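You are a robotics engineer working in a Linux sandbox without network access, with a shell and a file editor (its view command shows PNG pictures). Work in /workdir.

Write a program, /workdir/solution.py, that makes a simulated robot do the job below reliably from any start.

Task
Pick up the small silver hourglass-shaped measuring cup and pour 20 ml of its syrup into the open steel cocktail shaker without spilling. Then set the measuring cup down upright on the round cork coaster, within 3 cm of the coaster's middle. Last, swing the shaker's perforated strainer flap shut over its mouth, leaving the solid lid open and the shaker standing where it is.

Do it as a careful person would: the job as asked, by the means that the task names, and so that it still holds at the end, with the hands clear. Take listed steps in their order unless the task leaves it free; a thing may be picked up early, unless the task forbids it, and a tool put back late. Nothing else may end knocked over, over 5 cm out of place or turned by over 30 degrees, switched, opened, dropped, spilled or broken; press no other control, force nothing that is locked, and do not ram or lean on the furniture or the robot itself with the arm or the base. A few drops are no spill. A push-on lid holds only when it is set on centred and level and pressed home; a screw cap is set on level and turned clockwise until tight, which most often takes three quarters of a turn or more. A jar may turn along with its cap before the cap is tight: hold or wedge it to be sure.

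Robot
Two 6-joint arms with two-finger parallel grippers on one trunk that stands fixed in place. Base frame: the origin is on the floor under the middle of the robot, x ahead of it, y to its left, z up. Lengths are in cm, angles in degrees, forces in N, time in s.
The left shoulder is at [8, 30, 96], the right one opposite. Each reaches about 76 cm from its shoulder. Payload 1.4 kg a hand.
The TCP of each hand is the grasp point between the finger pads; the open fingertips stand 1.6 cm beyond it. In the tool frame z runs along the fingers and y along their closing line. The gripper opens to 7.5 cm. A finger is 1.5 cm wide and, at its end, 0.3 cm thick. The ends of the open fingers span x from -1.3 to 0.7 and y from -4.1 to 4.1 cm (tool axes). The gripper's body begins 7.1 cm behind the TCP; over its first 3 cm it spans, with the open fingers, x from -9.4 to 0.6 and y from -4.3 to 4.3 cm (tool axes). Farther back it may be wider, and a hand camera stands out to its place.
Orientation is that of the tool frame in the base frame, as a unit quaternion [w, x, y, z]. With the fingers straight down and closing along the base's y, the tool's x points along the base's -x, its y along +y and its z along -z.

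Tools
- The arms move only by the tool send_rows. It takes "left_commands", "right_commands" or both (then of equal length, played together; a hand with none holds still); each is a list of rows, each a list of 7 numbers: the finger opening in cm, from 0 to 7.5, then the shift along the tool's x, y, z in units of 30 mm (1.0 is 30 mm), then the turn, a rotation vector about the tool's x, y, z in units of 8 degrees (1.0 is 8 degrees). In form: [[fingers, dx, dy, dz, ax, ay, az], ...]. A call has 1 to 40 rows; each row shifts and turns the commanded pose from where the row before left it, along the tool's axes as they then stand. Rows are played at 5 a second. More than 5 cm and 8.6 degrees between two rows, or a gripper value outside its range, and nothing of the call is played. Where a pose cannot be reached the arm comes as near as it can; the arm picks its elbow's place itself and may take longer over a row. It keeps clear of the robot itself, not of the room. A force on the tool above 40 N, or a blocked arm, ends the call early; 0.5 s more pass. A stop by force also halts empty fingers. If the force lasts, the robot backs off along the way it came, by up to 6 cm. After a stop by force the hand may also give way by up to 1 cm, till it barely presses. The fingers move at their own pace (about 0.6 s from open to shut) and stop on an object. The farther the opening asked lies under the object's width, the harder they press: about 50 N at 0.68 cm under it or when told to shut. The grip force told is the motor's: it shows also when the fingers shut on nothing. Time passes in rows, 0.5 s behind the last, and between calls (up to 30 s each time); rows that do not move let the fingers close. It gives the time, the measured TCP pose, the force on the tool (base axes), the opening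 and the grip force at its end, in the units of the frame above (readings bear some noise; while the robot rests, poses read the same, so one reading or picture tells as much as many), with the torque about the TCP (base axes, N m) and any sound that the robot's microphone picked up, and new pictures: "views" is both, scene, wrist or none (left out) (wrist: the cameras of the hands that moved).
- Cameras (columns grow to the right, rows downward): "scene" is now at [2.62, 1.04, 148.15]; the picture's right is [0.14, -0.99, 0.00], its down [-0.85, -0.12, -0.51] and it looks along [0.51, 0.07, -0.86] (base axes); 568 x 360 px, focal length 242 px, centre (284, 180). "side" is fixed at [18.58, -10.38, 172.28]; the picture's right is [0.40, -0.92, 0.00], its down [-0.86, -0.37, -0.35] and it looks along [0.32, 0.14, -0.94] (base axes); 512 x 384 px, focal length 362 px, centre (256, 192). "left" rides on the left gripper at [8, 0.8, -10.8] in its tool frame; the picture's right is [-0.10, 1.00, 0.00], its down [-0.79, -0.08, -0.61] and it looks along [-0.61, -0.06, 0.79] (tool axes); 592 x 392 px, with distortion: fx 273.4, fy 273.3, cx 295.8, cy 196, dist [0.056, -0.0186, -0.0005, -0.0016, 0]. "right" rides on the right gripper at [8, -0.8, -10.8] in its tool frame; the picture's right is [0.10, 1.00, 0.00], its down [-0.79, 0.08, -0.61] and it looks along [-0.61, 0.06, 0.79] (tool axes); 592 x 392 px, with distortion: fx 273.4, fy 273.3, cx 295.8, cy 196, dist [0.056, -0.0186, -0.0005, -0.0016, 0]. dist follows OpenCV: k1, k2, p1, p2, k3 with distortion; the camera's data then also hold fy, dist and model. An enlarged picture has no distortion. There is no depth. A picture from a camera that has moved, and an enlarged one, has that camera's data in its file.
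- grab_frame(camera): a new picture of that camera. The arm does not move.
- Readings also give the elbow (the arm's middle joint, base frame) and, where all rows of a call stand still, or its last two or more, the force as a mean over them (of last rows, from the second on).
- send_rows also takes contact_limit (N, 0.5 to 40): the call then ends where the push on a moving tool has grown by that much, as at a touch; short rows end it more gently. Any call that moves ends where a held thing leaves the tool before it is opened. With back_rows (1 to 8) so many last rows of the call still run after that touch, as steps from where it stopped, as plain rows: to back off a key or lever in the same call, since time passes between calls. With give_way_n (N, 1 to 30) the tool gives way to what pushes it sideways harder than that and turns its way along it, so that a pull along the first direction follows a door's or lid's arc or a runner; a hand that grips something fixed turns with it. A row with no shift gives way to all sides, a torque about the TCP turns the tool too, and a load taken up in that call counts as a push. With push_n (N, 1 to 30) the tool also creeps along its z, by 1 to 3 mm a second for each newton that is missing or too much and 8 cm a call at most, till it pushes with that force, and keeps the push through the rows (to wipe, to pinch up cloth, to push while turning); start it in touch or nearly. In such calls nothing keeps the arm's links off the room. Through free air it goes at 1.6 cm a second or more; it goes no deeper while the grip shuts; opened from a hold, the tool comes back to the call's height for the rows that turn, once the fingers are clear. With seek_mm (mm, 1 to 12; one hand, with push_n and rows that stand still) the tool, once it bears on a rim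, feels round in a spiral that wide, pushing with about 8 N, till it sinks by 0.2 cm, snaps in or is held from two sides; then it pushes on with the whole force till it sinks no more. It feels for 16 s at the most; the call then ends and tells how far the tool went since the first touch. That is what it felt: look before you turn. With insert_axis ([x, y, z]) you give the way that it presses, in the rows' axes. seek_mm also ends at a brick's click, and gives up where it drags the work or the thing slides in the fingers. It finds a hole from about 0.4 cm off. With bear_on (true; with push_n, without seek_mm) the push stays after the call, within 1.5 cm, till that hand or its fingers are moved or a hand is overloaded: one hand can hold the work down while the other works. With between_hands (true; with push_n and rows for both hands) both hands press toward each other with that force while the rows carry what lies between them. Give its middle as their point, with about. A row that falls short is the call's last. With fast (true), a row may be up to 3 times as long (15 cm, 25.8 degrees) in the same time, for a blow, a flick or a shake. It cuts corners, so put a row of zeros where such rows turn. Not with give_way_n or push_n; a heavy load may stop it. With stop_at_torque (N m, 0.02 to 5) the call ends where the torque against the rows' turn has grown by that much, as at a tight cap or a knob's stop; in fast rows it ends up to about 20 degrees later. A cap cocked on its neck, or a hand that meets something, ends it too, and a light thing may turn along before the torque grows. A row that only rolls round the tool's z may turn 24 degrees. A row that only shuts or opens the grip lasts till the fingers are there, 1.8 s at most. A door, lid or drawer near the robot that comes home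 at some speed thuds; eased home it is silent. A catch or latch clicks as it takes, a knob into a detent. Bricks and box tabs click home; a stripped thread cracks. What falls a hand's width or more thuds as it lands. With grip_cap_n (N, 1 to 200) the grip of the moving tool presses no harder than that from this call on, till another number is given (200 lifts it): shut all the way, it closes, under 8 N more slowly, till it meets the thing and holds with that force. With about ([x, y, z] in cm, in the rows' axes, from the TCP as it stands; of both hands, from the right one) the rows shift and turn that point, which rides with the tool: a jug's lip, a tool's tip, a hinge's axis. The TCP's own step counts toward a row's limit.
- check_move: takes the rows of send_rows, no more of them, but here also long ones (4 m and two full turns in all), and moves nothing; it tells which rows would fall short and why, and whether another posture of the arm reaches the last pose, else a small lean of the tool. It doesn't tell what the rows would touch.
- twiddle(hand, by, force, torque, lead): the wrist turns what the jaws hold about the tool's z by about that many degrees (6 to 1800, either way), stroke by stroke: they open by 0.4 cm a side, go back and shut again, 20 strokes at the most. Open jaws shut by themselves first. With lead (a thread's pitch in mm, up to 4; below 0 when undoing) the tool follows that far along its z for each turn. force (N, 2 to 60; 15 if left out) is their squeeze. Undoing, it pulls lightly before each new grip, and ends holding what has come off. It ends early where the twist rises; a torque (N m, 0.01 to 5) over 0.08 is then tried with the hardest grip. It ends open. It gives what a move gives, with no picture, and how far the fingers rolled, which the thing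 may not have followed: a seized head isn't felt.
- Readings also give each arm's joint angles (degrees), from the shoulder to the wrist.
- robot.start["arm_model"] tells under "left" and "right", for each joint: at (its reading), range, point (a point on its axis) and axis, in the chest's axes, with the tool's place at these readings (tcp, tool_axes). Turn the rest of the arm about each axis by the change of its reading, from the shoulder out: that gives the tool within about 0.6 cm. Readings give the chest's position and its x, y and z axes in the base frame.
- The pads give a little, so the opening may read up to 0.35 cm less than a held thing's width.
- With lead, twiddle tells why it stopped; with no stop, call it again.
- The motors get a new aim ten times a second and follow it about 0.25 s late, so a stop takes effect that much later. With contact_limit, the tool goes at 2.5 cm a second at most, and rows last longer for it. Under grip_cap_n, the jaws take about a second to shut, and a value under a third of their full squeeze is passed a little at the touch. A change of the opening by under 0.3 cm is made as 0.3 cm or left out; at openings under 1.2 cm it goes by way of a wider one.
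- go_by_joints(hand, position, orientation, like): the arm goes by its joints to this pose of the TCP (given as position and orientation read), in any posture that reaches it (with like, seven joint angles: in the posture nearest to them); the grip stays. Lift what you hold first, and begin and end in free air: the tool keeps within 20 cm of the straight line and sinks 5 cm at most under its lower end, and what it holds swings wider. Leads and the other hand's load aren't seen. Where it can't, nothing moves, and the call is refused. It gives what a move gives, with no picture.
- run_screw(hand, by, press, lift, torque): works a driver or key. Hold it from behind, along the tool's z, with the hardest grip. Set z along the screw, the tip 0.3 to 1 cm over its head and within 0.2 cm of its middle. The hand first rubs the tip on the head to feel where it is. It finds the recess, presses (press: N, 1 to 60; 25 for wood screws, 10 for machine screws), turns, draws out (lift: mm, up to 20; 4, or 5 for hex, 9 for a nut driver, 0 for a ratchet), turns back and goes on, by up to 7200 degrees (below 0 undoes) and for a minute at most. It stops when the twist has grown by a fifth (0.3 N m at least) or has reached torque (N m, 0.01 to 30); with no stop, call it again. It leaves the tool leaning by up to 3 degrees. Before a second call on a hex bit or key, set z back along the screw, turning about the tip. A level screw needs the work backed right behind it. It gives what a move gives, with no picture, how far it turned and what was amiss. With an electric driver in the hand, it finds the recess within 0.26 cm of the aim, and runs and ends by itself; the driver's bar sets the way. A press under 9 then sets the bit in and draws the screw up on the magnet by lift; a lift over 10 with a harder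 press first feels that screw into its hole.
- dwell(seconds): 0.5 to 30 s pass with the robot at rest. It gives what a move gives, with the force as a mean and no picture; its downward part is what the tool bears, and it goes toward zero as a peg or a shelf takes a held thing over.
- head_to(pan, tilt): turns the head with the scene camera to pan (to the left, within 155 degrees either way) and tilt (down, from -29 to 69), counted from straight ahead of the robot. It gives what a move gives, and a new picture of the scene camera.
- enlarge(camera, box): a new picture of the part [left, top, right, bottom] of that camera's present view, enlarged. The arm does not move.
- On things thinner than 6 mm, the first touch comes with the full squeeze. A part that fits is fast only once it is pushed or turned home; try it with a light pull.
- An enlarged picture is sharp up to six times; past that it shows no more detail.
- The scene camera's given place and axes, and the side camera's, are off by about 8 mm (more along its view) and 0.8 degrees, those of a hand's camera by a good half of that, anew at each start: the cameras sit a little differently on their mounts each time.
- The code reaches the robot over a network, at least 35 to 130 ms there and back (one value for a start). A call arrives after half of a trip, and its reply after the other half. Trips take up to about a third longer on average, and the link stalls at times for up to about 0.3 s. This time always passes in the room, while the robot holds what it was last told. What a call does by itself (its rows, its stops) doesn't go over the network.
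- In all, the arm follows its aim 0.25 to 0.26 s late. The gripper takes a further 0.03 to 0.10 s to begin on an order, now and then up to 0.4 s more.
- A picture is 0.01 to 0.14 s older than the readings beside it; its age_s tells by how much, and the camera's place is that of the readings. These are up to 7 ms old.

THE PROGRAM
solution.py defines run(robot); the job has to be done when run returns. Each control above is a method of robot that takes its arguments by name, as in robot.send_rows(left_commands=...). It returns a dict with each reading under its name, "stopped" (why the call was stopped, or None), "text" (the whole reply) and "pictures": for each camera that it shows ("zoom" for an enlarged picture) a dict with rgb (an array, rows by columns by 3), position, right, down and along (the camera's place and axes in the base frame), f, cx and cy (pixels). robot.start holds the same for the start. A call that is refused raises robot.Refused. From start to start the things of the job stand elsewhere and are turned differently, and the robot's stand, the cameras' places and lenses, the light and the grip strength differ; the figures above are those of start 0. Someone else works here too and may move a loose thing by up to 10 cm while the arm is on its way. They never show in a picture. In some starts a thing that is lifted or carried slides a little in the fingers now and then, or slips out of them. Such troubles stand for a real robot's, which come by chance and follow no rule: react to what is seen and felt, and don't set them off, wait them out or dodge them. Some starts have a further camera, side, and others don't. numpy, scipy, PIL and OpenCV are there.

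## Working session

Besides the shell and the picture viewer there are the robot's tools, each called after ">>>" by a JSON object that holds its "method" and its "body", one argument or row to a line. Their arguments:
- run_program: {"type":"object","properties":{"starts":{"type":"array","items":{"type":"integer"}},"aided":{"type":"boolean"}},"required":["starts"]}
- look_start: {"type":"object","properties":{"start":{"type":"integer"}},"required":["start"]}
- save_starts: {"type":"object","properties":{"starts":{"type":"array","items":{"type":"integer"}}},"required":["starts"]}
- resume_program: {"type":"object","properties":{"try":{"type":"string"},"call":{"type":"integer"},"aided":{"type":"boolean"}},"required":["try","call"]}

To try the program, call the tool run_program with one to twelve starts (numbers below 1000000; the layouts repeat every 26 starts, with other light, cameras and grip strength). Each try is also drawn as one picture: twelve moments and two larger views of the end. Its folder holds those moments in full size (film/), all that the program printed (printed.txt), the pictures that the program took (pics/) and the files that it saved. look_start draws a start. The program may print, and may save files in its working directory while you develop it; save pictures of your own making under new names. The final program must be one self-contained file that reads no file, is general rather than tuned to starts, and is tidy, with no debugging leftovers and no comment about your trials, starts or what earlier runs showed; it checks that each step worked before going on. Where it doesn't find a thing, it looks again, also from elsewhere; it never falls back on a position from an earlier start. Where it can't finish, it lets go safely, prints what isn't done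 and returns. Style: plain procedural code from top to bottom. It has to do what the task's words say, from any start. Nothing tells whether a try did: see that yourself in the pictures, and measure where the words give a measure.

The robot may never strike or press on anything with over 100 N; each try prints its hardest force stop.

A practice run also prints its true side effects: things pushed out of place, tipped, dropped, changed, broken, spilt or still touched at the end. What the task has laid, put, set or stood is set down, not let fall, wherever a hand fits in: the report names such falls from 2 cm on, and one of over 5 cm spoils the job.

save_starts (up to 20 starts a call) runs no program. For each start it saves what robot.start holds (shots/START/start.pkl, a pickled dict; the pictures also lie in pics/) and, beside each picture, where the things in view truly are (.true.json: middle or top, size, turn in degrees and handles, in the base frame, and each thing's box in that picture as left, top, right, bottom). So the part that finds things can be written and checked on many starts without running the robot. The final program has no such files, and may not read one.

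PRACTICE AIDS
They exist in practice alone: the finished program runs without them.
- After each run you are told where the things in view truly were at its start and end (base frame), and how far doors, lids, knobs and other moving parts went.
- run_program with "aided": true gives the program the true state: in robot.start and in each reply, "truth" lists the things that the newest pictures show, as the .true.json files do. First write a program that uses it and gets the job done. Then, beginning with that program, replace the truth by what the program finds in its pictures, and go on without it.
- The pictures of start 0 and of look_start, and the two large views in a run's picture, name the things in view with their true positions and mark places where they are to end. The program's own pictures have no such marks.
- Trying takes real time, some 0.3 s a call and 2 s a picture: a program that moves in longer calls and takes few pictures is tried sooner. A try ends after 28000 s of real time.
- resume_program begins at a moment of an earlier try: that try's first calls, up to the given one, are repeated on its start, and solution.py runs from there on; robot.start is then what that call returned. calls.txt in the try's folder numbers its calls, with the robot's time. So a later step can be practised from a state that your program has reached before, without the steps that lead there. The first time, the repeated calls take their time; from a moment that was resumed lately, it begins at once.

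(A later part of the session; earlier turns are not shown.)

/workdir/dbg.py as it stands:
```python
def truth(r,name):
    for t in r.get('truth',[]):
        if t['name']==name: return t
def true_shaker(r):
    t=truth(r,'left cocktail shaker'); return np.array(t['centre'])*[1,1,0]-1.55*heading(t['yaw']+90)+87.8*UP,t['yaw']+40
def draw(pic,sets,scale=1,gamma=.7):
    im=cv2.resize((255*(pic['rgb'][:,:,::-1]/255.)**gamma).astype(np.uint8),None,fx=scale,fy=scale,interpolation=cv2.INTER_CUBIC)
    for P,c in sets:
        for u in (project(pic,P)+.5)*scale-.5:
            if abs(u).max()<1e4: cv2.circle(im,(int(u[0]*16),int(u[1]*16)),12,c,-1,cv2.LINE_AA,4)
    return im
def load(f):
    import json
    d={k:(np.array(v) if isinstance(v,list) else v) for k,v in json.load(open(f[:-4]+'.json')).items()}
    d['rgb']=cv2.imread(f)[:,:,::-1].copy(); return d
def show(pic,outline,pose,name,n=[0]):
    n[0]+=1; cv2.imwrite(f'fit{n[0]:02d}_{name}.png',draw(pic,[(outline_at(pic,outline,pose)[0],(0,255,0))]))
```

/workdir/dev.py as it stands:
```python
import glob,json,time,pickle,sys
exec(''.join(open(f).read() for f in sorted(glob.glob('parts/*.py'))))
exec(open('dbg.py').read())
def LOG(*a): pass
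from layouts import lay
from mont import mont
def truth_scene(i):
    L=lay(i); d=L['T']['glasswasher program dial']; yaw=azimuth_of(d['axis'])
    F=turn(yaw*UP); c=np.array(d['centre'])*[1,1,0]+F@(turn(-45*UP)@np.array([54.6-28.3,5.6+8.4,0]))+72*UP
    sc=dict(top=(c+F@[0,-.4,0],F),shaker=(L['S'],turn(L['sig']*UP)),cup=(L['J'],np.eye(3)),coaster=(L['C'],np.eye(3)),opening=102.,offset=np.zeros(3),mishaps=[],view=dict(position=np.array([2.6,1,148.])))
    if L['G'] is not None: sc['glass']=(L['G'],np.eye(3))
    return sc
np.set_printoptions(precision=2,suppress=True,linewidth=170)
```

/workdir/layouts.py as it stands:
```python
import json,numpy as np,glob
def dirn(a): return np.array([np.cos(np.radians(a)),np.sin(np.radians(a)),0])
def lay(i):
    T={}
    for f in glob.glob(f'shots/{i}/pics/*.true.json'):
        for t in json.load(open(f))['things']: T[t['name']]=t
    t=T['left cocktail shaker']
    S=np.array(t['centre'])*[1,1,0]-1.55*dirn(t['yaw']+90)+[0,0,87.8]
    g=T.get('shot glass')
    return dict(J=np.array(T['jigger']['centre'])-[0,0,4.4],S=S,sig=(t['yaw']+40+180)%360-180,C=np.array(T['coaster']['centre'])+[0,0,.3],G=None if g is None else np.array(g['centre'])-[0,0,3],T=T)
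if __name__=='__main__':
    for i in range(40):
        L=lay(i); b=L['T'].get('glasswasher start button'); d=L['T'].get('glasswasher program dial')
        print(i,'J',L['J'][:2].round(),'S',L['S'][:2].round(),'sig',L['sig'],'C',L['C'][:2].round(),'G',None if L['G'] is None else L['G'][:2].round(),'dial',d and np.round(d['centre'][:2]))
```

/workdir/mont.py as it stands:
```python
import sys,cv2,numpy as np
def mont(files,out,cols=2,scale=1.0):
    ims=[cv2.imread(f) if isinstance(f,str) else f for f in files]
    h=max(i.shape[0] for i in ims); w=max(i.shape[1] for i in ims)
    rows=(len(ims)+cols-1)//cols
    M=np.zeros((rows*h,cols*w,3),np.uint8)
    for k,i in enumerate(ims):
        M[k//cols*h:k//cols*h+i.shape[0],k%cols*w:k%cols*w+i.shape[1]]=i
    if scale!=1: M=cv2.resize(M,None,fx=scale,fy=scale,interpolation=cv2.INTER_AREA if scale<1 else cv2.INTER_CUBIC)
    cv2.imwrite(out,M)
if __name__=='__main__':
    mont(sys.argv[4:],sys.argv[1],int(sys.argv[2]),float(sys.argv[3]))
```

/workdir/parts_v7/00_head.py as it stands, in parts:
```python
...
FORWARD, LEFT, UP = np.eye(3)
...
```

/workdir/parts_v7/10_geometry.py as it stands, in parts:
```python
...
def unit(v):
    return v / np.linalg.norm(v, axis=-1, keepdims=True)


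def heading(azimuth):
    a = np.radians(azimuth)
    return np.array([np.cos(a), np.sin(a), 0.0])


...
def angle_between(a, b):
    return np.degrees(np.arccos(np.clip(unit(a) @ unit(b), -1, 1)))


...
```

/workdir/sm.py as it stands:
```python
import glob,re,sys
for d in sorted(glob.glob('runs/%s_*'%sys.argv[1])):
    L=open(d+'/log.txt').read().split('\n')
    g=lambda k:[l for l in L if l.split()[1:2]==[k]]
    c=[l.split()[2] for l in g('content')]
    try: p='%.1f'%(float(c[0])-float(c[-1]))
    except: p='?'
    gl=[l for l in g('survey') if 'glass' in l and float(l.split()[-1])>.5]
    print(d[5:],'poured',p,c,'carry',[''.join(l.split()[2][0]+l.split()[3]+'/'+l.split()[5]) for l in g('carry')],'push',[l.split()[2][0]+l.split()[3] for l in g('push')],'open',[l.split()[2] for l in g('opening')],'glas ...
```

>>> {"method": "run_program", "body": {
  "starts": [27,47,24,26,28,29,30,35,36,40,41,49],
  "aided": true
}}

```text
start 27: the program ran to its end; ended at 262 s after 222 calls; force stops 0; side effects: none; picture: runs/039_start27/film.png
truly, at the start (base frame, cm): jigger middle [35.4, 13.3, 76.4], turned 33.0 degrees; left cocktail shaker middle [73.3, 1.4, 79.9], turned -121.0 degrees; coaster middle [51.7, -6.6, 72.3], turned 110.0 degrees; left cocktail shaker strainer middle [72.7, -2.6, 92.5], turned to 102.0 degrees (shut 0.0, open 104.0); shot glass middle [55.9, 22.3, 75.0], turned 45.0 degrees; glasswasher start button middle [47.4, -26.2, 64.1], slid to -0.0 (shut 0.0, open 0.2); glasswasher program dial middle [28.3, -8.4, 64.7], turned to 0.0 degrees (shut 0.0, open 240.0)
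truly, at the end (base frame, cm): jigger middle [52.8, -6.0, 77.0], turned 58.0 degrees; left cocktail shaker middle [73.3, 1.4, 79.9], turned -121.0 degrees; coaster middle [51.7, -6.6, 72.3], turned 110.0 degrees; left cocktail shaker strainer middle [71.8, 2.7, 87.5], turned to -0.0 degrees (shut 0.0, open 104.0); shot glass middle [55.9, 22.3, 75.0], turned 45.0 degrees; glasswasher start button middle [47.4, -26.2, 64.1], slid to -0.0 (shut 0.0, open 0.2); glasswasher program dial middle [28.3, -8.4, 64.7], turned to 0.0 degrees (shut 0.0, open 240.0)
truly, parts that move: left cocktail shaker strainer turns from 0 (shut) to 104 (open) degrees: 102 at the start, -0 to 102 on the way, -0 at the end; glasswasher start button slides from 0 (shut) to 2 (open) mm: -0 at the start, -0 to -0 on the way, -0 at the end; glasswasher program dial turns from 0 (shut) to 240 (open) degrees: 0 at the start, 0 to 0 on the way, 0 at the end; glasswasher door turns from 0 (shut) to 88 (open) degrees: -0 at the start, -0 to -0 on the way, -0 at the end; left cocktail shaker lid turns from 0 (shut) to 104 (open) degrees: 102.1 at the start, 102.1 to 102.7 on the way, 102.7 at the end; machine isolator switch turns from 0 (shut) to 90 (open) degrees: 90 at the start, 90 to 90 on the way, 90 at the end
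Trouble: the cup slides in the fingers
Done.
real 1006 s

start 47: the program ran to its end; ended at 257 s after 209 calls; force stops 0; side effects: none; picture: runs/039_start47/film.png
truly, at the start (base frame, cm): jigger middle [32.4, 2.0, 76.4], turned -40.0 degrees; left cocktail shaker middle [46.6, 4.2, 79.9], turned -17.0 degrees; coaster middle [54.3, -23.1, 72.3], turned -46.0 degrees; left cocktail shaker strainer middle [50.6, 4.6, 92.5], turned to 102.0 degrees (shut 0.0, open 104.0); left cocktail shaker lid middle [43.0, 7.6, 91.9], turned to 102.1 degrees (shut 0.0, open 104.0); shot glass middle [54.1, 18.7, 75.0], turned 45.0 degrees; glasswasher start button middle [50.9, -29.7, 64.1], slid to -0.0 (shut 0.0, open 0.2); glasswasher program dial middle [31.9, -12.0, 64.7], turned to 0.0 degrees (shut 0.0, open 240.0)
truly, at the end (base frame, cm): jigger middle [54.6, -22.9, 77.0], turned 49.0 degrees; left cocktail shaker middle [46.6, 4.2, 79.9], turned -17.0 degrees; coaster middle [54.3, -23.0, 72.3], turned -46.0 degrees; left cocktail shaker strainer middle [45.6, 2.5, 87.5], turned to -0.0 degrees (shut 0.0, open 104.0); left cocktail shaker lid middle [42.9, 7.6, 91.9], turned to 102.8 degrees (shut 0.0, open 104.0); shot glass middle [54.1, 18.7, 75.0], turned 45.0 degrees; glasswasher start button middle [50.9, -29.7, 64.1], slid to -0.0 (shut 0.0, open 0.2); glasswasher program dial middle [31.9, -12.0, 64.7], turned to 0.0 degrees (shut 0.0, open 240.0); glasswasher power button middle [25.4, -4.3, 64.1], slid to -0.0 (shut 0.0, open 0.2)
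truly, parts that move: left cocktail shaker strainer turns from 0 (shut) to 104 (open) degrees: 102 at the start, -0 to 102.1 on the way, -0 at the end; left cocktail shaker lid turns from 0 (shut) to 104 (open) degrees: 102.1 at the start, 102.1 to 102.8 on the way, 102.8 at the end; glasswasher start button slides from 0 (shut) to 2 (open) mm: -0 at the start, -0 to -0 on the way, -0 at the end; glasswasher program dial turns from 0 (shut) to 240 (open) degrees: 0 at the start, 0 to 0 on the way, 0 at the end; glasswasher power button slides from 0 (shut) to 2 (open) mm: -0 at the start, -0 to -0 on the way, -0 at the end; glasswasher door turns from 0 (shut) to 88 (open) degrees: -0 at the start, -0 to -0 on the way, -0 at the end; machine isolator switch turns from 0 (shut) to 90 (open) degrees: 90 at the start, 90 to 90 on the way, 90 at the end
Done.
real 969 s

start 24: the program ran to its end; ended at 308 s after 261 calls; force stops 0; side effects: none; picture: runs/039_start24/film.png
truly, at the start (base frame, cm): jigger middle [40.4, -2.5, 76.4], turned 171.0 degrees; left cocktail shaker middle [71.6, -4.1, 79.9], turned -101.0 degrees; coaster middle [59.3, -17.2, 72.3], turned 89.0 degrees; left cocktail shaker strainer middle [72.4, -8.0, 92.5], turned to 102.0 degrees (shut 0.0, open 104.0); glasswasher start button middle [47.4, -40.3, 64.1], slid to -0.0 (shut 0.0, open 0.2); glasswasher program dial middle [28.3, -22.6, 64.7], turned to 0.0 degrees (shut 0.0, open 240.0); shot glass middle [59.0, 5.1, 75.0], turned 45.0 degrees
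truly, at the end (base frame, cm): jigger middle [59.8, -17.1, 77.0], turned -109.0 degrees; left cocktail shaker middle [71.6, -4.1, 79.9], turned -101.0 degrees; coaster middle [59.3, -17.2, 72.3], turned 89.0 degrees; left cocktail shaker strainer middle [69.8, -3.3, 87.5], turned to -0.0 degrees (shut 0.0, open 104.0); glasswasher program dial middle [28.3, -22.6, 64.7], turned to 0.0 degrees (shut 0.0, open 240.0)
truly, parts that move: left cocktail shaker strainer turns from 0 (shut) to 104 (open) degrees: 102 at the start, -0 to 102.1 on the way, -0 at the end; glasswasher start button slides from 0 (shut) to 2 (open) mm: -0 at the start, -0 to -0 on the way, -0 at the end; glasswasher program dial turns from 0 (shut) to 240 (open) degrees: 0 at the start, 0 to 0 on the way, 0 at the end; left cocktail shaker lid turns from 0 (shut) to 104 (open) degrees: 102.1 at the start, 102.1 to 102.9 on the way, 102.9 at the end; glasswasher door turns from 0 (shut) to 88 (open) degrees: -0 at the start, -0 to -0 on the way, -0 at the end; machine isolator switch turns from 0 (shut) to 90 (open) degrees: 90 at the start, 90 to 90 on the way, 90 at the end
Done.
real 1288 s

start 26: the program ran to its end; ended at 349 s after 300 calls; force stops 0; side effects: none; picture: runs/039_start26/film.png
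truly, at the start (base frame, cm): jigger middle [35.4, 2.0, 76.4], turned 130.0 degrees; left cocktail shaker middle [65.8, 10.9, 79.9], turned 162.0 degrees; coaster middle [60.0, -13.6, 72.3], turned -119.0 degrees; left cocktail shaker strainer middle [61.8, 10.6, 92.5], turned to 102.0 degrees (shut 0.0, open 104.0); shot glass middle [56.5, 21.7, 75.0], turned 45.0 degrees; glasswasher start button middle [47.4, -26.2, 64.1], slid to -0.0 (shut 0.0, open 0.2); glasswasher program dial middle [28.3, -8.4, 64.7], turned to 0.0 degrees (shut 0.0, open 240.0); left cocktail shaker lid middle [69.3, 7.5, 91.9], turned to 102.1 degrees (shut 0.0, open 104.0)
truly, at the end (base frame, cm): jigger middle [60.3, -13.0, 77.0], turned 131.0 degrees; left cocktail shaker middle [65.7, 10.9, 79.9], turned 163.0 degrees; coaster middle [60.1, -13.6, 72.3], turned -119.0 degrees; left cocktail shaker strainer middle [66.7, 12.6, 87.5], turned to -0.0 degrees (shut 0.0, open 104.0); shot glass middle [56.5, 21.7, 75.0], turned 45.0 degrees; glasswasher start button middle [47.4, -26.2, 64.1], slid to -0.0 (shut 0.0, open 0.2); glasswasher program dial middle [28.3, -8.4, 64.7], turned to 0.0 degrees (shut 0.0, open 240.0)
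truly, parts that move: left cocktail shaker strainer turns from 0 (shut) to 104 (open) degrees: 102 at the start, -0 to 102.2 on the way, -0 at the end; glasswasher start button slides from 0 (shut) to 2 (open) mm: -0 at the start, -0 to -0 on the way, -0 at the end; glasswasher program dial turns from 0 (shut) to 240 (open) degrees: 0 at the start, 0 to 0 on the way, 0 at the end; left cocktail shaker lid turns from 0 (shut) to 104 (open) degrees: 102.1 at the start, 102.1 to 103.8 on the way, 103.8 at the end; glasswasher door turns from 0 (shut) to 88 (open) degrees: -0 at the start, -0 to -0 on the way, -0 at the end; machine isolator switch turns from 0 (shut) to 90 (open) degrees: 90 at the start, 90 to 90 on the way, 90 at the end
Done.
real 1455 s

start 28: the program ran to its end; ended at 328 s after 262 calls; force stops 0; side effects: spilled 3 ml or g; something was spilt; picture: runs/039_start28/film.png
truly, at the start (base frame, cm): jigger middle [33.4, -5.1, 76.4], turned 42.0 degrees; left cocktail shaker middle [65.0, -4.3, 79.9], turned 174.0 degrees; coaster middle [45.1, 2.0, 72.3], turned -18.0 degrees; left cocktail shaker strainer middle [61.1, -5.5, 92.5], turned to 102.0 degrees (shut 0.0, open 104.0); shot glass middle [53.1, 25.1, 75.0], turned 45.0 degrees; glasswasher start button middle [50.9, -29.7, 64.1], slid to -0.0 (shut 0.0, open 0.2); glasswasher program dial middle [31.9, -12.0, 64.7], turned to 0.0 degrees (shut 0.0, open 240.0); left cocktail shaker lid middle [69.2, -6.9, 91.9], turned to 102.1 degrees (shut 0.0, open 104.0)
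truly, at the end (base frame, cm): jigger middle [45.2, 2.7, 77.0], turned 53.0 degrees; left cocktail shaker middle [65.0, -4.3, 79.9], turned 174.0 degrees; coaster middle [45.1, 2.0, 72.3], turned -18.0 degrees; left cocktail shaker strainer middle [65.6, -2.4, 87.5], turned to -0.0 degrees (shut 0.0, open 104.0); shot glass middle [53.1, 25.1, 75.0], turned 45.0 degrees; glasswasher start button middle [50.9, -29.7, 64.1], slid to -0.0 (shut 0.0, open 0.2); glasswasher program dial middle [31.9, -12.0, 64.7], turned to 0.0 degrees (shut 0.0, open 240.0); glasswasher power button middle [25.4, -4.3, 64.1], slid to -0.0 (shut 0.0, open 0.2)
truly, parts that move: left cocktail shaker strainer turns from 0 (shut) to 104 (open) degrees: 102 at the start, -0 to 102.2 on the way, -0 at the end; glasswasher start button slides from 0 (shut) to 2 (open) mm: -0 at the start, -0 to -0 on the way, -0 at the end; glasswasher program dial turns from 0 (shut) to 240 (open) degrees: 0 at the start, 0 to 0 on the way, 0 at the end; left cocktail shaker lid turns from 0 (shut) to 104 (open) degrees: 102.1 at the start, 102.1 to 103.7 on the way, 103.7 at the end; glasswasher door turns from 0 (shut) to 88 (open) degrees: -0 at the start, -0 to -0 on the way, -0 at the end; glasswasher power button slides from 0 (shut) to 2 (open) mm: -0 at the start, -0 to -0 on the way, -0 at the end; machine isolator switch turns from 0 (shut) to 90 (open) degrees: 90 at the start, 90 to 90 on the way, 90 at the end
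Done.
real 1488 s

start 29: the program ran to its end; ended at 315 s after 258 calls; force stops 0; side effects: none; picture: runs/039_start29/film.png
truly, at the start (base frame, cm): jigger middle [36.1, -0.4, 76.4], turned -168.0 degrees; left cocktail shaker middle [58.5, 4.3, 79.9], turned -135.0 degrees; coaster middle [59.1, -15.3, 72.3], turned 88.0 degrees; left cocktail shaker strainer middle [56.9, 0.6, 92.5], turned to 102.0 degrees (shut 0.0, open 104.0); shot glass middle [51.9, 23.6, 75.0], turned 45.0 degrees; glasswasher start button middle [50.9, -22.6, 64.1], slid to -0.0 (shut 0.0, open 0.2); left cocktail shaker lid middle [63.1, 6.0, 91.9], turned to 102.1 degrees (shut 0.0, open 104.0); glasswasher program dial middle [31.9, -4.9, 64.7], turned to 0.0 degrees (shut 0.0, open 240.0)
truly, at the end (base frame, cm): jigger middle [59.4, -14.7, 77.0], turned -77.0 degrees; left cocktail shaker middle [58.4, 4.3, 79.9], turned -136.0 degrees; coaster middle [59.1, -15.3, 72.3], turned 88.0 degrees; left cocktail shaker strainer middle [57.4, 6.0, 87.5], turned to -0.0 degrees (shut 0.0, open 104.0); shot glass middle [51.9, 23.6, 75.0], turned 45.0 degrees; glasswasher start button middle [50.9, -22.6, 64.1], slid to -0.0 (shut 0.0, open 0.2); left cocktail shaker lid middle [63.2, 5.9, 91.8], turned to 103.2 degrees (shut 0.0, open 104.0); glasswasher program dial middle [31.9, -4.9, 64.7], turned to 0.0 degrees (shut 0.0, open 240.0); glasswasher power button middle [25.4, 2.8, 64.1], slid to -0.0 (shut 0.0, open 0.2)
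truly, parts that move: left cocktail shaker strainer turns from 0 (shut) to 104 (open) degrees: 102 at the start, -0 to 102.1 on the way, -0 at the end; glasswasher start button slides from 0 (shut) to 2 (open) mm: -0 at the start, -0 to -0 on the way, -0 at the end; left cocktail shaker lid turns from 0 (shut) to 104 (open) degrees: 102.1 at the start, 102.1 to 103.2 on the way, 103.2 at the end; glasswasher program dial turns from 0 (shut) to 240 (open) degrees: 0 at the start, 0 to 0 on the way, 0 at the end; glasswasher door turns from 0 (shut) to 88 (open) degrees: -0 at the start, -0 to -0 on the way, -0 at the end; glasswasher power button slides from 0 (shut) to 2 (open) mm: -0 at the start, -0 to -0 on the way, -0 at the end; machine isolator switch turns from 0 (shut) to 90 (open) degrees: 90 at the start, 90 to 90 on the way, 90 at the end
Done.
real 1049 s

start 30: the program ran to its end; ended at 312 s after 273 calls; force stops 0; side effects: none; picture: runs/039_start30/film.png
truly, at the start (base frame, cm): jigger middle [46.3, 3.0, 76.4], turned -164.0 degrees; left cocktail shaker middle [65.3, 7.3, 79.9], turned -169.0 degrees; coaster middle [56.1, -9.6, 72.3], turned -107.0 degrees; left cocktail shaker strainer middle [61.9, 5.1, 92.5], turned to 102.0 degrees (shut 0.0, open 104.0); shot glass middle [50.6, 27.6, 75.0], turned 45.0 degrees; glasswasher start button middle [47.4, -26.2, 64.1], slid to -0.0 (shut 0.0, open 0.2); glasswasher program dial middle [28.3, -8.4, 64.7], turned to 0.0 degrees (shut 0.0, open 240.0); left cocktail shaker lid middle [70.0, 6.0, 91.9], turned to 102.1 degrees (shut 0.0, open 104.0)
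truly, at the end (base frame, cm): jigger middle [55.6, -9.4, 77.0], turned -174.0 degrees; left cocktail shaker middle [65.3, 7.3, 79.9], turned -170.0 degrees; coaster middle [56.2, -9.6, 72.3], turned -107.0 degrees; left cocktail shaker strainer middle [65.3, 9.3, 87.5], turned to -0.0 degrees (shut 0.0, open 104.0); shot glass middle [50.6, 27.6, 75.0], turned 45.0 degrees; glasswasher start button middle [47.4, -26.2, 64.1], slid to -0.0 (shut 0.0, open 0.2); glasswasher program dial middle [28.3, -8.4, 64.7], turned to 0.0 degrees (shut 0.0, open 240.0)
truly, parts that move: left cocktail shaker strainer turns from 0 (shut) to 104 (open) degrees: 102 at the start, -0 to 102.1 on the way, -0 at the end; glasswasher start button slides from 0 (shut) to 2 (open) mm: -0 at the start, -0 to -0 on the way, -0 at the end; glasswasher program dial turns from 0 (shut) to 240 (open) degrees: 0 at the start, 0 to 0 on the way, 0 at the end; left cocktail shaker lid turns from 0 (shut) to 104 (open) degrees: 102.1 at the start, 102.1 to 103.1 on the way, 103.1 at the end; glasswasher door turns from 0 (shut) to 88 (open) degrees: -0 at the start, -0 to -0 on the way, -0 at the end; machine isolator switch turns from 0 (shut) to 90 (open) degrees: 90 at the start, 90 to 90 on the way, 90 at the end
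Done.
real 1237 s

start 35: the program ran to its end; ended at 332 s after 282 calls; force stops 0; side effects: none; picture: runs/039_start35/film.png
truly, at the start (base frame, cm): jigger middle [42.1, -4.7, 76.4], turned -66.0 degrees; left cocktail shaker middle [62.6, 8.1, 79.9], turned 163.0 degrees; coaster middle [62.7, -11.0, 72.3], turned -109.0 degrees; left cocktail shaker strainer middle [58.6, 7.7, 92.5], turned to 102.0 degrees (shut 0.0, open 104.0); shot glass middle [57.0, 21.2, 75.0], turned 45.0 degrees; glasswasher start button middle [47.4, -26.2, 64.1], slid to -0.0 (shut 0.0, open 0.2); glasswasher program dial middle [28.3, -8.4, 64.7], turned to 0.0 degrees (shut 0.0, open 240.0); left cocktail shaker lid middle [66.2, 4.8, 91.9], turned to 102.1 degrees (shut 0.0, open 104.0)
truly, at the end (base frame, cm): jigger middle [63.3, -10.6, 77.0], turned -70.0 degrees; left cocktail shaker middle [62.6, 8.1, 79.9], turned 163.0 degrees; coaster middle [62.7, -11.0, 72.3], turned -109.0 degrees; left cocktail shaker strainer middle [63.6, 9.8, 87.5], turned to -0.0 degrees (shut 0.0, open 104.0); shot glass middle [57.0, 21.2, 75.0], turned 45.0 degrees; glasswasher start button middle [47.4, -26.2, 64.1], slid to -0.0 (shut 0.0, open 0.2); glasswasher program dial middle [28.3, -8.4, 64.7], turned to 0.0 degrees (shut 0.0, open 240.0)
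truly, parts that move: left cocktail shaker strainer turns from 0 (shut) to 104 (open) degrees: 102 at the start, -0 to 102.1 on the way, -0 at the end; glasswasher start button slides from 0 (shut) to 2 (open) mm: -0 at the start, -0 to -0 on the way, -0 at the end; glasswasher program dial turns from 0 (shut) to 240 (open) degrees: 0 at the start, 0 to 0 on the way, 0 at the end; left cocktail shaker lid turns from 0 (shut) to 104 (open) degrees: 102.1 at the start, 102.1 to 102.6 on the way, 102.6 at the end; glasswasher door turns from 0 (shut) to 88 (open) degrees: -0 at the start, -0 to -0 on the way, -0 at the end; machine isolator switch turns from 0 (shut) to 90 (open) degrees: 90 at the start, 90 to 90 on the way, 90 at the end
Done.
real 1071 s

start 36: the program ran to its end; ended at 306 s after 252 calls; force stops 0; side effects: none; picture: runs/039_start36/film.png
truly, at the start (base frame, cm): jigger middle [42.1, 11.1, 76.4], turned -106.0 degrees; left cocktail shaker middle [61.3, 15.3, 79.9], turned -160.0 degrees; coaster middle [36.3, -4.2, 72.3], turned -96.0 degrees; left cocktail shaker strainer middle [58.3, 12.6, 92.5], turned to 102.0 degrees (shut 0.0, open 104.0); shot glass middle [50.3, 27.9, 75.0], turned 45.0 degrees; glasswasher start button middle [47.4, -26.2, 64.1], slid to -0.0 (shut 0.0, open 0.2); left cocktail shaker lid middle [66.2, 14.7, 91.9], turned to 102.1 degrees (shut 0.0, open 104.0); glasswasher program dial middle [28.3, -8.4, 64.7], turned to 0.0 degrees (shut 0.0, open 240.0)
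truly, at the end (base frame, cm): jigger middle [37.1, -3.8, 77.0], turned -115.0 degrees; left cocktail shaker middle [61.3, 15.3, 79.9], turned -160.0 degrees; coaster middle [36.4, -4.2, 72.3], turned -96.0 degrees; left cocktail shaker strainer middle [61.0, 17.2, 87.5], turned to -0.0 degrees (shut 0.0, open 104.0); shot glass middle [50.3, 27.9, 75.0], turned 45.0 degrees; glasswasher start button middle [47.4, -26.2, 64.1], slid to -0.0 (shut 0.0, open 0.2); glasswasher program dial middle [28.3, -8.4, 64.7], turned to 0.0 degrees (shut 0.0, open 240.0); left cocktail shaker lid middle [66.2, 14.7, 91.8], turned to 102.8 degrees (shut 0.0, open 104.0)
truly, parts that move: left cocktail shaker strainer turns from 0 (shut) to 104 (open) degrees: 102 at the start, -0 to 102.1 on the way, -0 at the end; glasswasher start button slides from 0 (shut) to 2 (open) mm: -0 at the start, -0 to -0 on the way, -0 at the end; left cocktail shaker lid turns from 0 (shut) to 104 (open) degrees: 102.1 at the start, 102.1 to 102.8 on the way, 102.8 at the end; glasswasher program dial turns from 0 (shut) to 240 (open) degrees: 0 at the start, 0 to 0 on the way, 0 at the end; glasswasher door turns from 0 (shut) to 88 (open) degrees: -0 at the start, -0 to -0 on the way, -0 at the end; machine isolator switch turns from 0 (shut) to 90 (open) degrees: 90 at the start, 90 to 90 on the way, 90 at the end
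Done.
real 1035 s

start 40: the program ran to its end; ended at 423 s after 367 calls; force stops 0; side effects: none; picture: runs/039_start40/film.png
truly, at the start (base frame, cm): jigger middle [39.2, 1.6, 76.4], turned 177.0 degrees; left cocktail shaker middle [64.5, 8.3, 79.9], turned -108.0 degrees; coaster middle [55.1, 0.1, 72.3], turned 142.0 degrees; left cocktail shaker strainer middle [64.8, 4.3, 92.5], turned to 102.0 degrees (shut 0.0, open 104.0); shot glass middle [58.1, 29.8, 75.0], turned 45.0 degrees; glasswasher start button middle [47.4, -26.2, 64.1], slid to -0.0 (shut 0.0, open 0.2); left cocktail shaker lid middle [67.8, 11.9, 91.9], turned to 102.1 degrees (shut 0.0, open 104.0); glasswasher program dial middle [28.3, -8.4, 64.7], turned to 0.0 degrees (shut 0.0, open 240.0)
truly, at the end (base frame, cm): jigger middle [56.0, 0.3, 77.0], turned 168.0 degrees; left cocktail shaker middle [64.5, 8.3, 79.9], turned -108.0 degrees; coaster middle [55.1, 0.1, 72.3], turned 142.0 degrees; left cocktail shaker strainer middle [62.7, 9.3, 87.5], turned to -0.0 degrees (shut 0.0, open 104.0); shot glass middle [58.1, 29.8, 75.0], turned 45.0 degrees; glasswasher start button middle [47.4, -26.2, 64.1], slid to -0.0 (shut 0.0, open 0.2); glasswasher program dial middle [28.3, -8.4, 64.7], turned to 0.0 degrees (shut 0.0, open 240.0); left cocktail shaker lid middle [67.9, 11.9, 91.8], turned to 103.1 degrees (shut 0.0, open 104.0)
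truly, parts that move: left cocktail shaker strainer turns from 0 (shut) to 104 (open) degrees: 102 at the start, -0 to 102.1 on the way, -0 at the end; glasswasher start button slides from 0 (shut) to 2 (open) mm: -0 at the start, -0 to -0 on the way, -0 at the end; left cocktail shaker lid turns from 0 (shut) to 104 (open) degrees: 102.1 at the start, 102.1 to 103.1 on the way, 103.1 at the end; glasswasher program dial turns from 0 (shut) to 240 (open) degrees: 0 at the start, 0 to 0 on the way, 0 at the end; glasswasher door turns from 0 (shut) to 88 (open) degrees: -0 at the start, -0 to -0 on the way, -0 at the end; machine isolator switch turns from 0 (shut) to 90 (open) degrees: 90 at the start, 90 to 90 on the way, 90 at the end
Done.
real 1795 s

start 41: the program ran to its end; ended at 280 s after 246 calls; force stops 0; side effects: none; picture: runs/039_start41/film.png
truly, at the start (base frame, cm): jigger middle [43.5, 9.8, 76.4], turned -70.0 degrees; left cocktail shaker middle [65.1, 13.5, 79.9], turned -18.0 degrees; coaster middle [66.9, -7.4, 72.3], turned 48.0 degrees; left cocktail shaker strainer middle [69.1, 13.8, 92.5], turned to 102.0 degrees (shut 0.0, open 104.0); shot glass middle [58.2, 22.8, 75.0], turned 45.0 degrees; left cocktail shaker lid middle [61.5, 16.9, 91.9], turned to 102.1 degrees (shut 0.0, open 104.0); glasswasher start button middle [54.4, -26.2, 64.1], slid to -0.0 (shut 0.0, open 0.2); glasswasher program dial middle [35.4, -8.4, 64.7], turned to 0.0 degrees (shut 0.0, open 240.0); glasswasher power button middle [29.0, -0.7, 64.1], slid to -0.0 (shut 0.0, open 0.2)
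truly, at the end (base frame, cm): jigger middle [66.9, -8.0, 77.0], turned -71.0 degrees; left cocktail shaker middle [65.0, 13.3, 79.9], turned -16.0 degrees; coaster middle [66.9, -7.3, 72.3], turned 48.0 degrees; left cocktail shaker strainer middle [64.1, 11.5, 87.5], turned to 0.1 degrees (shut 0.0, open 104.0); left cocktail shaker lid middle [61.2, 16.7, 91.8], turned to 103.9 degrees (shut 0.0, open 104.0); shot glass middle [58.2, 22.8, 75.0], turned 45.0 degrees; glasswasher program dial middle [35.4, -8.4, 64.7], turned to 0.0 degrees (shut 0.0, open 240.0); glasswasher start button middle [54.4, -26.2, 64.1], slid to -0.0 (shut 0.0, open 0.2)
truly, parts that move: left cocktail shaker strainer turns from 0 (shut) to 104 (open) degrees: 102 at the start, -0 to 102.1 on the way, 0.1 at the end; left cocktail shaker lid turns from 0 (shut) to 104 (open) degrees: 102.1 at the start, 102.1 to 104 on the way, 103.9 at the end; glasswasher start button slides from 0 (shut) to 2 (open) mm: -0 at the start, -0 to -0 on the way, -0 at the end; glasswasher program dial turns from 0 (shut) to 240 (open) degrees: 0 at the start, 0 to 0 on the way, 0 at the end; glasswasher power button slides from 0 (shut) to 2 (open) mm: -0 at the start, -0 to -0 on the way, -0 at the end; glasswasher door turns from 0 (shut) to 88 (open) degrees: -0 at the start, -0 to -0 on the way, -0 at the end; machine isolator switch turns from 0 (shut) to 90 (open) degrees: 90 at the start, 90 to 90 on the way, 90 at the end
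Done.
real 984 s

start 49: the program ran to its end; ended at 323 s after 286 calls; force stops 0; side effects: none; picture: runs/039_start49/film.png
truly, at the start (base frame, cm): jigger middle [46.0, 1.3, 76.4], turned -148.0 degrees; left cocktail shaker middle [72.8, 9.4, 79.9], turned -21.0 degrees; coaster middle [52.9, -11.2, 72.3], turned 61.0 degrees; left cocktail shaker strainer middle [76.8, 9.5, 92.5], turned to 102.0 degrees (shut 0.0, open 104.0); glasswasher start button middle [47.4, -26.2, 64.1], slid to -0.0 (shut 0.0, open 0.2); shot glass middle [61.3, 16.9, 75.0], turned 45.0 degrees; glasswasher program dial middle [28.3, -8.4, 64.7], turned to 0.0 degrees (shut 0.0, open 240.0); left cocktail shaker lid middle [69.5, 13.0, 91.9], turned to 102.1 degrees (shut 0.0, open 104.0)
truly, at the end (base frame, cm): jigger middle [53.0, -12.7, 77.0], turned -151.0 degrees; left cocktail shaker middle [73.3, 9.2, 79.9], turned -29.0 degrees; coaster middle [52.9, -11.2, 72.3], turned 61.0 degrees; left cocktail shaker strainer middle [72.1, 7.7, 87.5], turned to -0.0 degrees (shut 0.0, open 104.0); glasswasher start button middle [47.4, -26.2, 64.1], slid to -0.0 (shut 0.0, open 0.2); glasswasher program dial middle [28.3, -8.4, 64.7], turned to 0.0 degrees (shut 0.0, open 240.0); shot glass middle [61.3, 16.9, 75.0], turned 45.0 degrees
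truly, parts that move: left cocktail shaker strainer turns from 0 (shut) to 104 (open) degrees: 102 at the start, -0 to 102 on the way, -0 at the end; glasswasher start button slides from 0 (shut) to 2 (open) mm: -0 at the start, -0 to -0 on the way, -0 at the end; glasswasher program dial turns from 0 (shut) to 240 (open) degrees: 0 at the start, 0 to 0 on the way, 0 at the end; left cocktail shaker lid turns from 0 (shut) to 104 (open) degrees: 102.1 at the start, 102.1 to 103 on the way, 103 at the end; glasswasher door turns from 0 (shut) to 88 (open) degrees: -0 at the start, -0 to -0 on the way, -0 at the end; machine isolator switch turns from 0 (shut) to 90 (open) degrees: 90 at the start, 90 to 90 on the way, 90 at the end
Done.
real 1094 s
```

```bash
cd /workdir; python3 sm.py 039 | cut -c1-150; grep -v " rows \|true cup\| survey \| route " runs/039_start28/log.txt | cut -c1-150 | sed -n 3,52p
```

```text
039_start24 poured 19.2 ['25.24', '5.99'] carry ['l0.42/2.20', 'r0.82/2.20'] push ['r0.11'] open ['101.00', '0'] glass 11 reach 0 | 0
039_start26 poured 18.9 ['25.96', '7.02'] carry ['l1.12/2.20', 'r1.86/2.20'] push ['l0.09'] open ['102.00', '0'] glass 11 reach 0 | 0
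039_start27 poured 20.3 ['24.81', '4.49'] carry ['r1.17/2.20'] push ['r0.14'] open ['100.00', '0'] glass 10 reach 0 | 167 the cup slides in the finger
039_start28 poured 19.8 ['25.13', '5.29'] carry ['r0.89/2.20', 'r0.63/2.20'] push ['l0.09'] open ['103.00', '0'] glass 10 reach 0 | 0
039_start29 poured 20.2 ['25.25', '5.08'] carry ['r0.79/2.20', 'r0.89/2.20'] push ['l0.09'] open ['101.00', '0'] glass 13 reach 0 | 0
039_start30 poured 18.6 ['25.02', '6.40'] carry ['r0.79/2.20', 'r1.48/2.20'] push ['l0.09'] open ['102.00', '1.00'] glass 12 reach 0 | 0
039_start35 poured 19.7 ['25.17', '5.49'] carry ['r1.07/2.20', 'r1.80/2.20'] push ['l0.09'] open ['102.00', '0.00'] glass 14 reach 0 | 0
039_start36 poured 19.2 ['24.99', '5.81'] carry ['r0.26/2.20', 'r1.01/2.20'] push ['l0.09'] open ['101.00', '0.00'] glass 11 reach 0 | 0
039_start40 poured 19.8 ['24.99', '6.58', '5.24'] carry ['r1.01/2.20', 'r1.11/2.20'] push ['r0.09'] open ['101.00', '0'] glass 15 reach 0 | 0
039_start41 poured 20.0 ['25.12', '5.09'] carry ['r1.45/2.20'] push ['l1.05'] open ['102.00', '2.00'] glass 10 reach 0 | 0
039_start47 poured 19.2 ['24.62', '5.40'] carry ['r0.67/2.20'] push ['r0.17'] open ['102.00', '0'] glass 10 reach 0 | 0
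039_start49 poured 20.4 ['26.45', '6.08'] carry ['l0.92/2.20', 'l1.60/2.20'] push ['l5.78'] open ['102.00', '1.00'] glass 8 reach 0 | 0
7 level 7.85 0.51 0.62 lean [-0.18 -0.12] #3
7 level 7.86 0.51 0.63 lean [-0.24 -0.17] #4
7 level 7.87 0.52 0.66 lean [-0.23 -0.3 ] #5
7 content 25.13 {}
7 edge 2.28 [42.42 12.23 72.  ] -60
7 carry right 0.89 6 2.20 90 90
23 sight cup [ 1.01 -0.8   0.3 ] 0.65 lean [-0.73 -1.02] #6
30 sight cup [-0.02  0.02 -0.07] 0.60 lean [-1.06 -0.05] #7
33 sight cup [ 0.08 -0.01 -0.01] 0.58 lean [-1.25  1.01] #8
42 grip [3.86 0.1  1.54] z[-0.86 -0.01 -0.52] 0.56 lean [-0.23  6.8 ] #9
44 grip [3.65 0.14 1.77] z[-0.82 -0.02 -0.58] 0.64 lean [-1.04 -0.06] #10
47 grip [3.65 0.18 1.74] z[-0.82 -0.03 -0.58] 0.59 lean [-1.62  0.26] #11
50 grip [3.64 0.17 1.79] z[-0.82 -0.03 -0.58] 0.62 lean [-1.62  0.29] #12
54 grip [3.64 0.16 1.75] z[-0.82 -0.02 -0.57] 0.60 lean [-2.25  0.63] #13
57 grip [3.65 0.18 1.76] z[-0.82 -0.02 -0.58] 0.62 lean [-2.26  0.6 ] #14
68 pressed [1.83 1.57 1.28 1.01 0.68 0.45 0.33 0.32 0.32]
79 waist left 0.46 -60
84 sight cup [ 0.15  0.59 -0.66] 0.69 lean [ 1.41 -3.27] #15
92 sight cup [ 0.19 -0.57 -0.17] 0.68 lean [-0.67  0.09] #16
94 sight cup [-0.27 -0.03 -0.21] 0.57 lean [-0.44 -1.78] #17
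104 grip [ 2.77 -0.33 -0.49] z[-0.9   0.03 -0.44] 0.67 lean [-1.23  4.02] #18
114 grip [ 2.7  -0.3  -0.34] z[-0.89  0.03 -0.45] 0.69 lean [0.1  0.17] #19
114 sight shaker [ 0.46 -0.42  0.6 ] 0.70 lean [0.07 1.22] #20
114 pour 0.49 [-48.83 -70.     1.    12.    11.    10.     9.    10.    11.    12.  ]
122 grip [ 2.67 -0.29 -0.33] z[-0.89  0.03 -0.45] 0.74 lean [2.03 0.44] #21
124 grip [ 2.76 -0.2  -0.52] z[-0.94  0.02 -0.35] 0.77 lean [ -4.02 -19.42] #22
124 stream 1
124 sight shaker [-0.56  0.38  0.25] 0.59 lean [0.75 0.59] #23
130 tilt 18.00 18.02
134 grip [ 2.79 -0.27 -0.53] z[-0.93  0.03 -0.36] 0.79 lean [-18.23 -30.2 ] #24
134 stream 1
134 sight shaker [ 0.33 -0.59  0.08] 0.61 lean [-0.53  0.95] #25
138 tilt 40 39.87
142 grip [ 2.75 -0.31 -0.53] z[-0.94  0.02 -0.35] 0.74 lean [-23.67 -43.62] #26
142 stream 1
142 sight shaker [-0.27  0.34  0.11] 0.68 lean [-0.21  0.17] #27
147 tilt 60.75 60.89
149 grip [ 2.73 -0.31 -0.52] z[-0.93  0.02 -0.36] 0.76 lean [-25.54 -45.64] #28
149 stream 1
149 sight shaker [-0.14  0.36  0.28] 0.74 lean [-0.32  0.72] #29
152 tilt 67.25 66.78
158 grip [ 2.74 -0.33 -0.51] z[-0.93  0.03 -0.36] 0.76 lean [-25.64 -46.23] #30
158 tilt 68.75 68.17
164 edge 1.27 [45.84 13.99 72.5 ] -50
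172 grip [ 2.74 -0.38 -0.55] z[-0.94  0.03 -0.35] 0.70 lean [ 1.11 -2.23] #31
192 pressed [ 1.72  1.41  1.07  0.87  0.55  0.23 -0.06 -0.36 -0.6  -0.9  -1.15 -1.42 -1.44 -1.44 -1.4 ]
202 level 5.22 1.17 0.83 lean [ 0.58 -0.17] #32
202 level 5.23 1.16 0.82 lean [ 0.68 -0.14] #33
202 level 5.23 1.16 0.82 lean [ 0.77 -0.1 ] #34
202 content 5.29 {'keep': np.float64(5.129814874969451), 'aim': np.float64(5.129814874969451)}
```

```bash
cd /workdir && d=runs/039_start28; python3 mont.py v/a.png 3 0.7 $d/fit20_sight.jpg $d/fit23_sight.jpg $d/fit24_grip.jpg $d/fit25_sight.jpg $d/fit27_sight.jpg $d/fit29_sight.jpg; python3 mont.py v/b.png 2 1.0 $d/film/0[2-5]*.png; ls $d/film
```

```text
00_0s.png
01_10s.png
02_35s.png
03_54s.png
04_79s.png
05_97s.png
06_129s.png
07_154s.png
08_193s.png
09_228s.png
10_289s.png
11_328s.png
```

View /workdir/v/a.png

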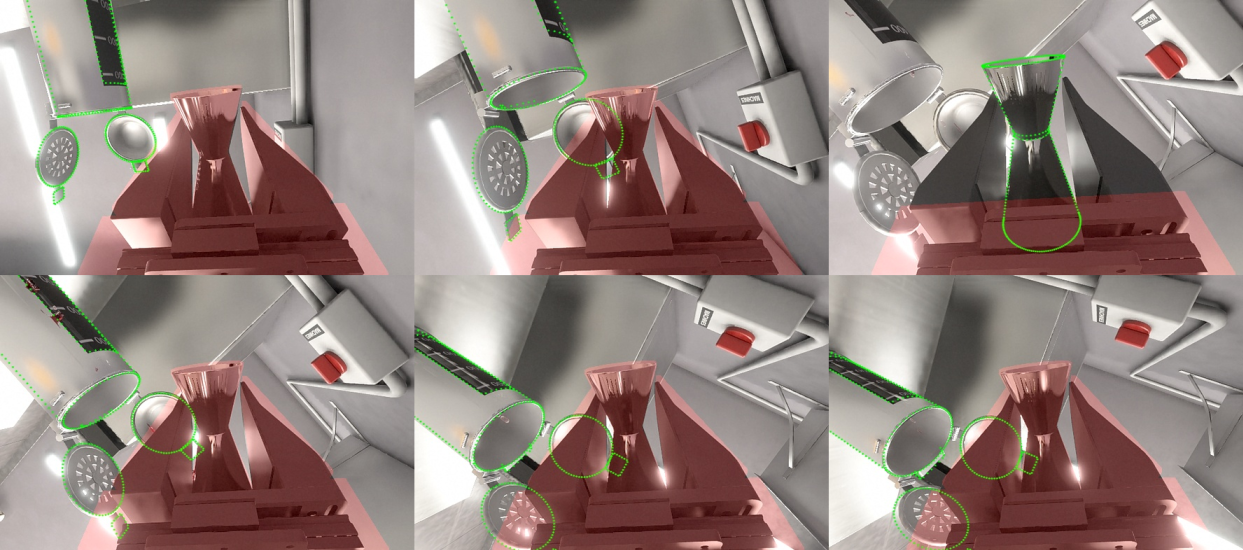

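View /workdir/v/b.png

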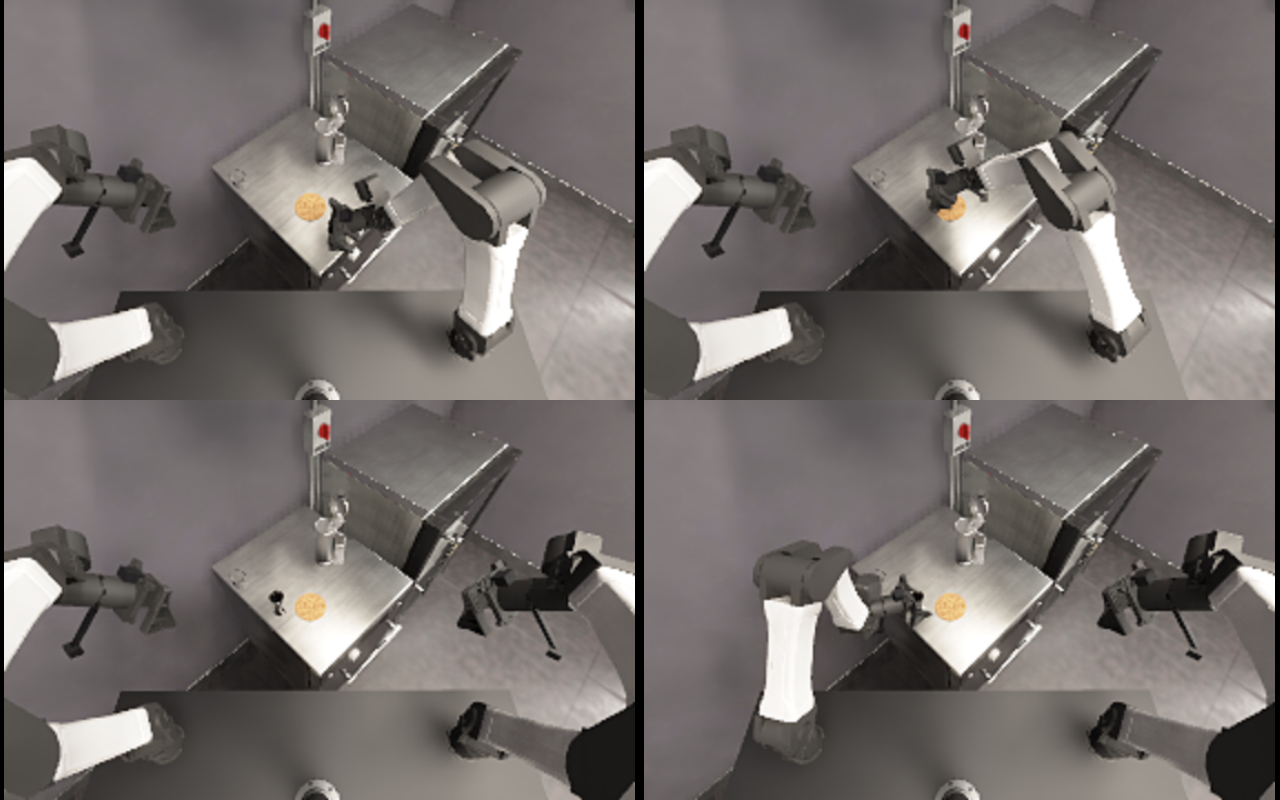

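```bash
cd /workdir && cat > t91.py <<'E'
from dev import *
import gzip,re
for d in sorted(sum((glob.glob('runs/%s_*'%a) for a in sys.argv[1:]),[])):
    L=open(d+'/log.txt').read().split('\n'); i=int(d.split('start')[1])%26; S=lay(i)['S']
    ks=[i for i,l in enumerate(L) if ' pour ' in l]
    if not ks: continue
    k=ks[0]
    v=list(map(float,re.findall(r'-?[\d.]+',L[k].split('[')[1])))
    yaw,side,short=v[:3]; s=''
    for n in [l.split('#')[1] for l in L[k:] if ' grip ' in l][1:6]:
        pic,pose,prior,tr,_=pickle.load(gzip.open(d+'/grip%02d.pkl.gz'%int(n)))
        if 'jigger' not in tr: continue
        if 'left cocktail shaker' in tr:
            t=tr['left cocktail shaker']; S=np.array(t['centre'])-1.55*heading(t['yaw']+90); S[2]=87.8
        ax=pose[1][:,2]; down=unit(-UP+ax*ax[2])
        lip=np.array(tr['jigger']['centre'])+4.4*ax+2.17*down-S
        s+=' |%2d/%2d %4.1f %4.1f r%.1f'%(tr['jigger']['tilt'],angle_between(ax,UP),lip@heading(yaw),lip@heading(yaw+90)*np.sign(side),np.hypot(*lip[:2]))
    print('%-13s %4d %d h%2d'%(d[5:],side,short,v[5]),s)
E
python3 t91.py 038 039
```

```text
038_start18     75 0 h10  |18/17 -1.2 -0.5 r1.3 |39/38  0.7 -1.0 r1.3 |61/60 -0.1 -1.0 r1.0 |67/66 -0.1 -0.9 r0.9 |69/68 -0.1 -1.0 r1.0
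038_start27   -105 1 h14  |18/16 -1.4 -1.1 r1.7 |41/39 -0.2 -0.8 r0.8 |75/73 -0.6 -0.6 r0.8 |81/80 -0.4 -0.4 r0.6 |83/81 -0.8 -0.3 r0.9
038_start32     75 1 h10  |18/17 -1.4 -1.5 r2.1 |40/39 -0.4 -0.6 r0.7 |58/57 -1.1 -0.7 r1.3 |64/63 -1.4 -0.9 r1.6 |66/65 -1.5 -0.9 r1.8
038_start37     90 0 h16  |17/18 -1.0 -0.7 r1.2 |38/38 -0.3 -0.8 r0.9 |59/60  0.2 -0.9 r0.9 |66/67  0.4 -0.9 r1.0 |68/68  0.5 -0.8 r0.9
038_start39     90 1 h11  |17/15 -1.7 -1.0 r2.0 |40/38 -1.0 -0.6 r1.2 |60/58 -1.0 -0.6 r1.1 |67/65 -1.6 -1.1 r2.0 |69/66 -1.1 -0.8 r1.3
038_start45     90 0 h16  |16/14 -0.6 -1.4 r1.5 |40/38  0.1 -0.7 r0.7 |60/58  0.3 -0.8 r0.8 |67/65  0.3 -0.9 r1.0 |68/67  0.4 -1.0 r1.1
038_start46    -90 0 h16  |18/17 -0.4 -1.3 r1.4 |40/39  0.5 -0.4 r0.7 |58/57  0.3 -0.7 r0.8 |64/63  0.2 -0.8 r0.9 |66/65  1.0 -0.1 r1.0
038_start47     90 0 h12  |16/13 -0.5 -1.6 r1.7 |38/35 -0.1 -0.8 r0.8 |59/56  0.4 -1.1 r1.2 |67/64  0.4 -0.8 r0.9 |68/66  0.4 -0.8 r0.9
038_start5      60 0 h10  |17/16 -0.8 -1.4 r1.6 |40/39  0.1 -0.7 r0.7 |59/57 -0.4 -0.6 r0.7 |66/65 -0.1 -1.0 r1.0 |67/66  0.1 -0.9 r0.9
038_start50    -90 0 h10  |17/17 -0.5 -1.0 r1.1 |39/39  0.1 -0.9 r0.9 |61/60  0.3 -1.0 r1.0 |67/66  0.7 -0.8 r1.0 |68/68 -0.2 -1.0 r1.0
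039_start24    -80 1 h10  |17/17 -0.7 -1.4 r1.6 |39/38 -1.3 -0.9 r1.6 |60/59 -1.0 -1.0 r1.4 |67/66 -0.8 -1.0 r1.3 |68/67 -0.9 -1.1 r1.4
039_start26    -70 0 h10  |18/19  0.1 -0.6 r0.6 |40/41  0.3 -0.6 r0.7 |59/60  0.4 -0.5 r0.7 |66/67  0.2 -0.8 r0.8 |67/68  0.3 -0.8 r0.9
039_start27    -90 1 h13  |18/16 -2.1 -1.0 r2.4 |40/38 -0.9 -0.6 r1.1 |61/59 -0.5 -0.6 r0.8 |68/66 -0.4 -0.6 r0.7 |69/67 -0.8 -0.3 r0.8
039_start28    -70 1 h10  |20/20  0.0 -1.5 r1.5 |38/37 -1.4 -1.2 r1.9 |59/60 -0.5 -0.9 r1.0 |65/65 -0.9 -1.0 r1.4 |67/67 -1.2 -1.2 r1.7
039_start29    -60 0 h10  |16/17 -0.8 -1.2 r1.5 |38/39  0.3 -0.5 r0.6 |58/59  0.1 -0.9 r0.9 |65/66 -0.2 -0.9 r0.9 |67/69 -0.7 -0.9 r1.2
039_start30    -70 0 h10  |17/18  0.3 -0.8 r0.9 |39/41  0.5 -0.6 r0.8 |60/62  0.4 -0.5 r0.7 |66/68  0.3 -0.7 r0.8 |67/70  0.4 -0.7 r0.8
039_start35    -60 0 h10  |18/18 -0.9 -1.2 r1.5 |40/39 -0.1 -0.6 r0.6 |61/61  0.3 -0.8 r0.8 |67/67  0.3 -0.9 r0.9 |69/69  0.3 -0.9 r0.9
039_start36    -70 0 h10  |17/16 -0.9 -1.3 r1.6 |40/38 -0.3 -0.7 r0.8 |60/58  0.3 -0.6 r0.7 |67/65 -0.2 -0.8 r0.9 |69/67 -0.1 -0.9 r0.9
039_start40     60 0 h11  |16/17 -1.5 -1.7 r2.3 |38/39 -0.0 -0.7 r0.7 |58/59 -1.1 -0.6 r1.3 |66/66 -0.6 -0.3 r0.7 |67/68 -0.8 -0.4 r0.9
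039_start41     70 0 h10  |18/17 -0.3 -0.9 r0.9 |40/39 -0.1 -0.7 r0.7 |60/60  0.1 -0.7 r0.7 |67/67  0.1 -1.0 r1.0 |69/69  0.3 -1.1 r1.1
039_start47     60 0 h10  |17/17 -0.6 -1.3 r1.4 |39/38 -0.1 -0.6 r0.6 |60/59 -0.3 -0.9 r0.9 |67/66  0.2 -0.6 r0.7 |69/68 -0.0 -0.8 r0.8
039_start49     80 1 h10  |18/16 -1.1 -1.5 r1.9 |40/38 -0.6 -0.8 r1.0 |58/56 -0.6 -1.0 r1.2 |65/62 -0.2 -0.7 r0.7 |66/64 -0.3 -0.7 r0.7
```

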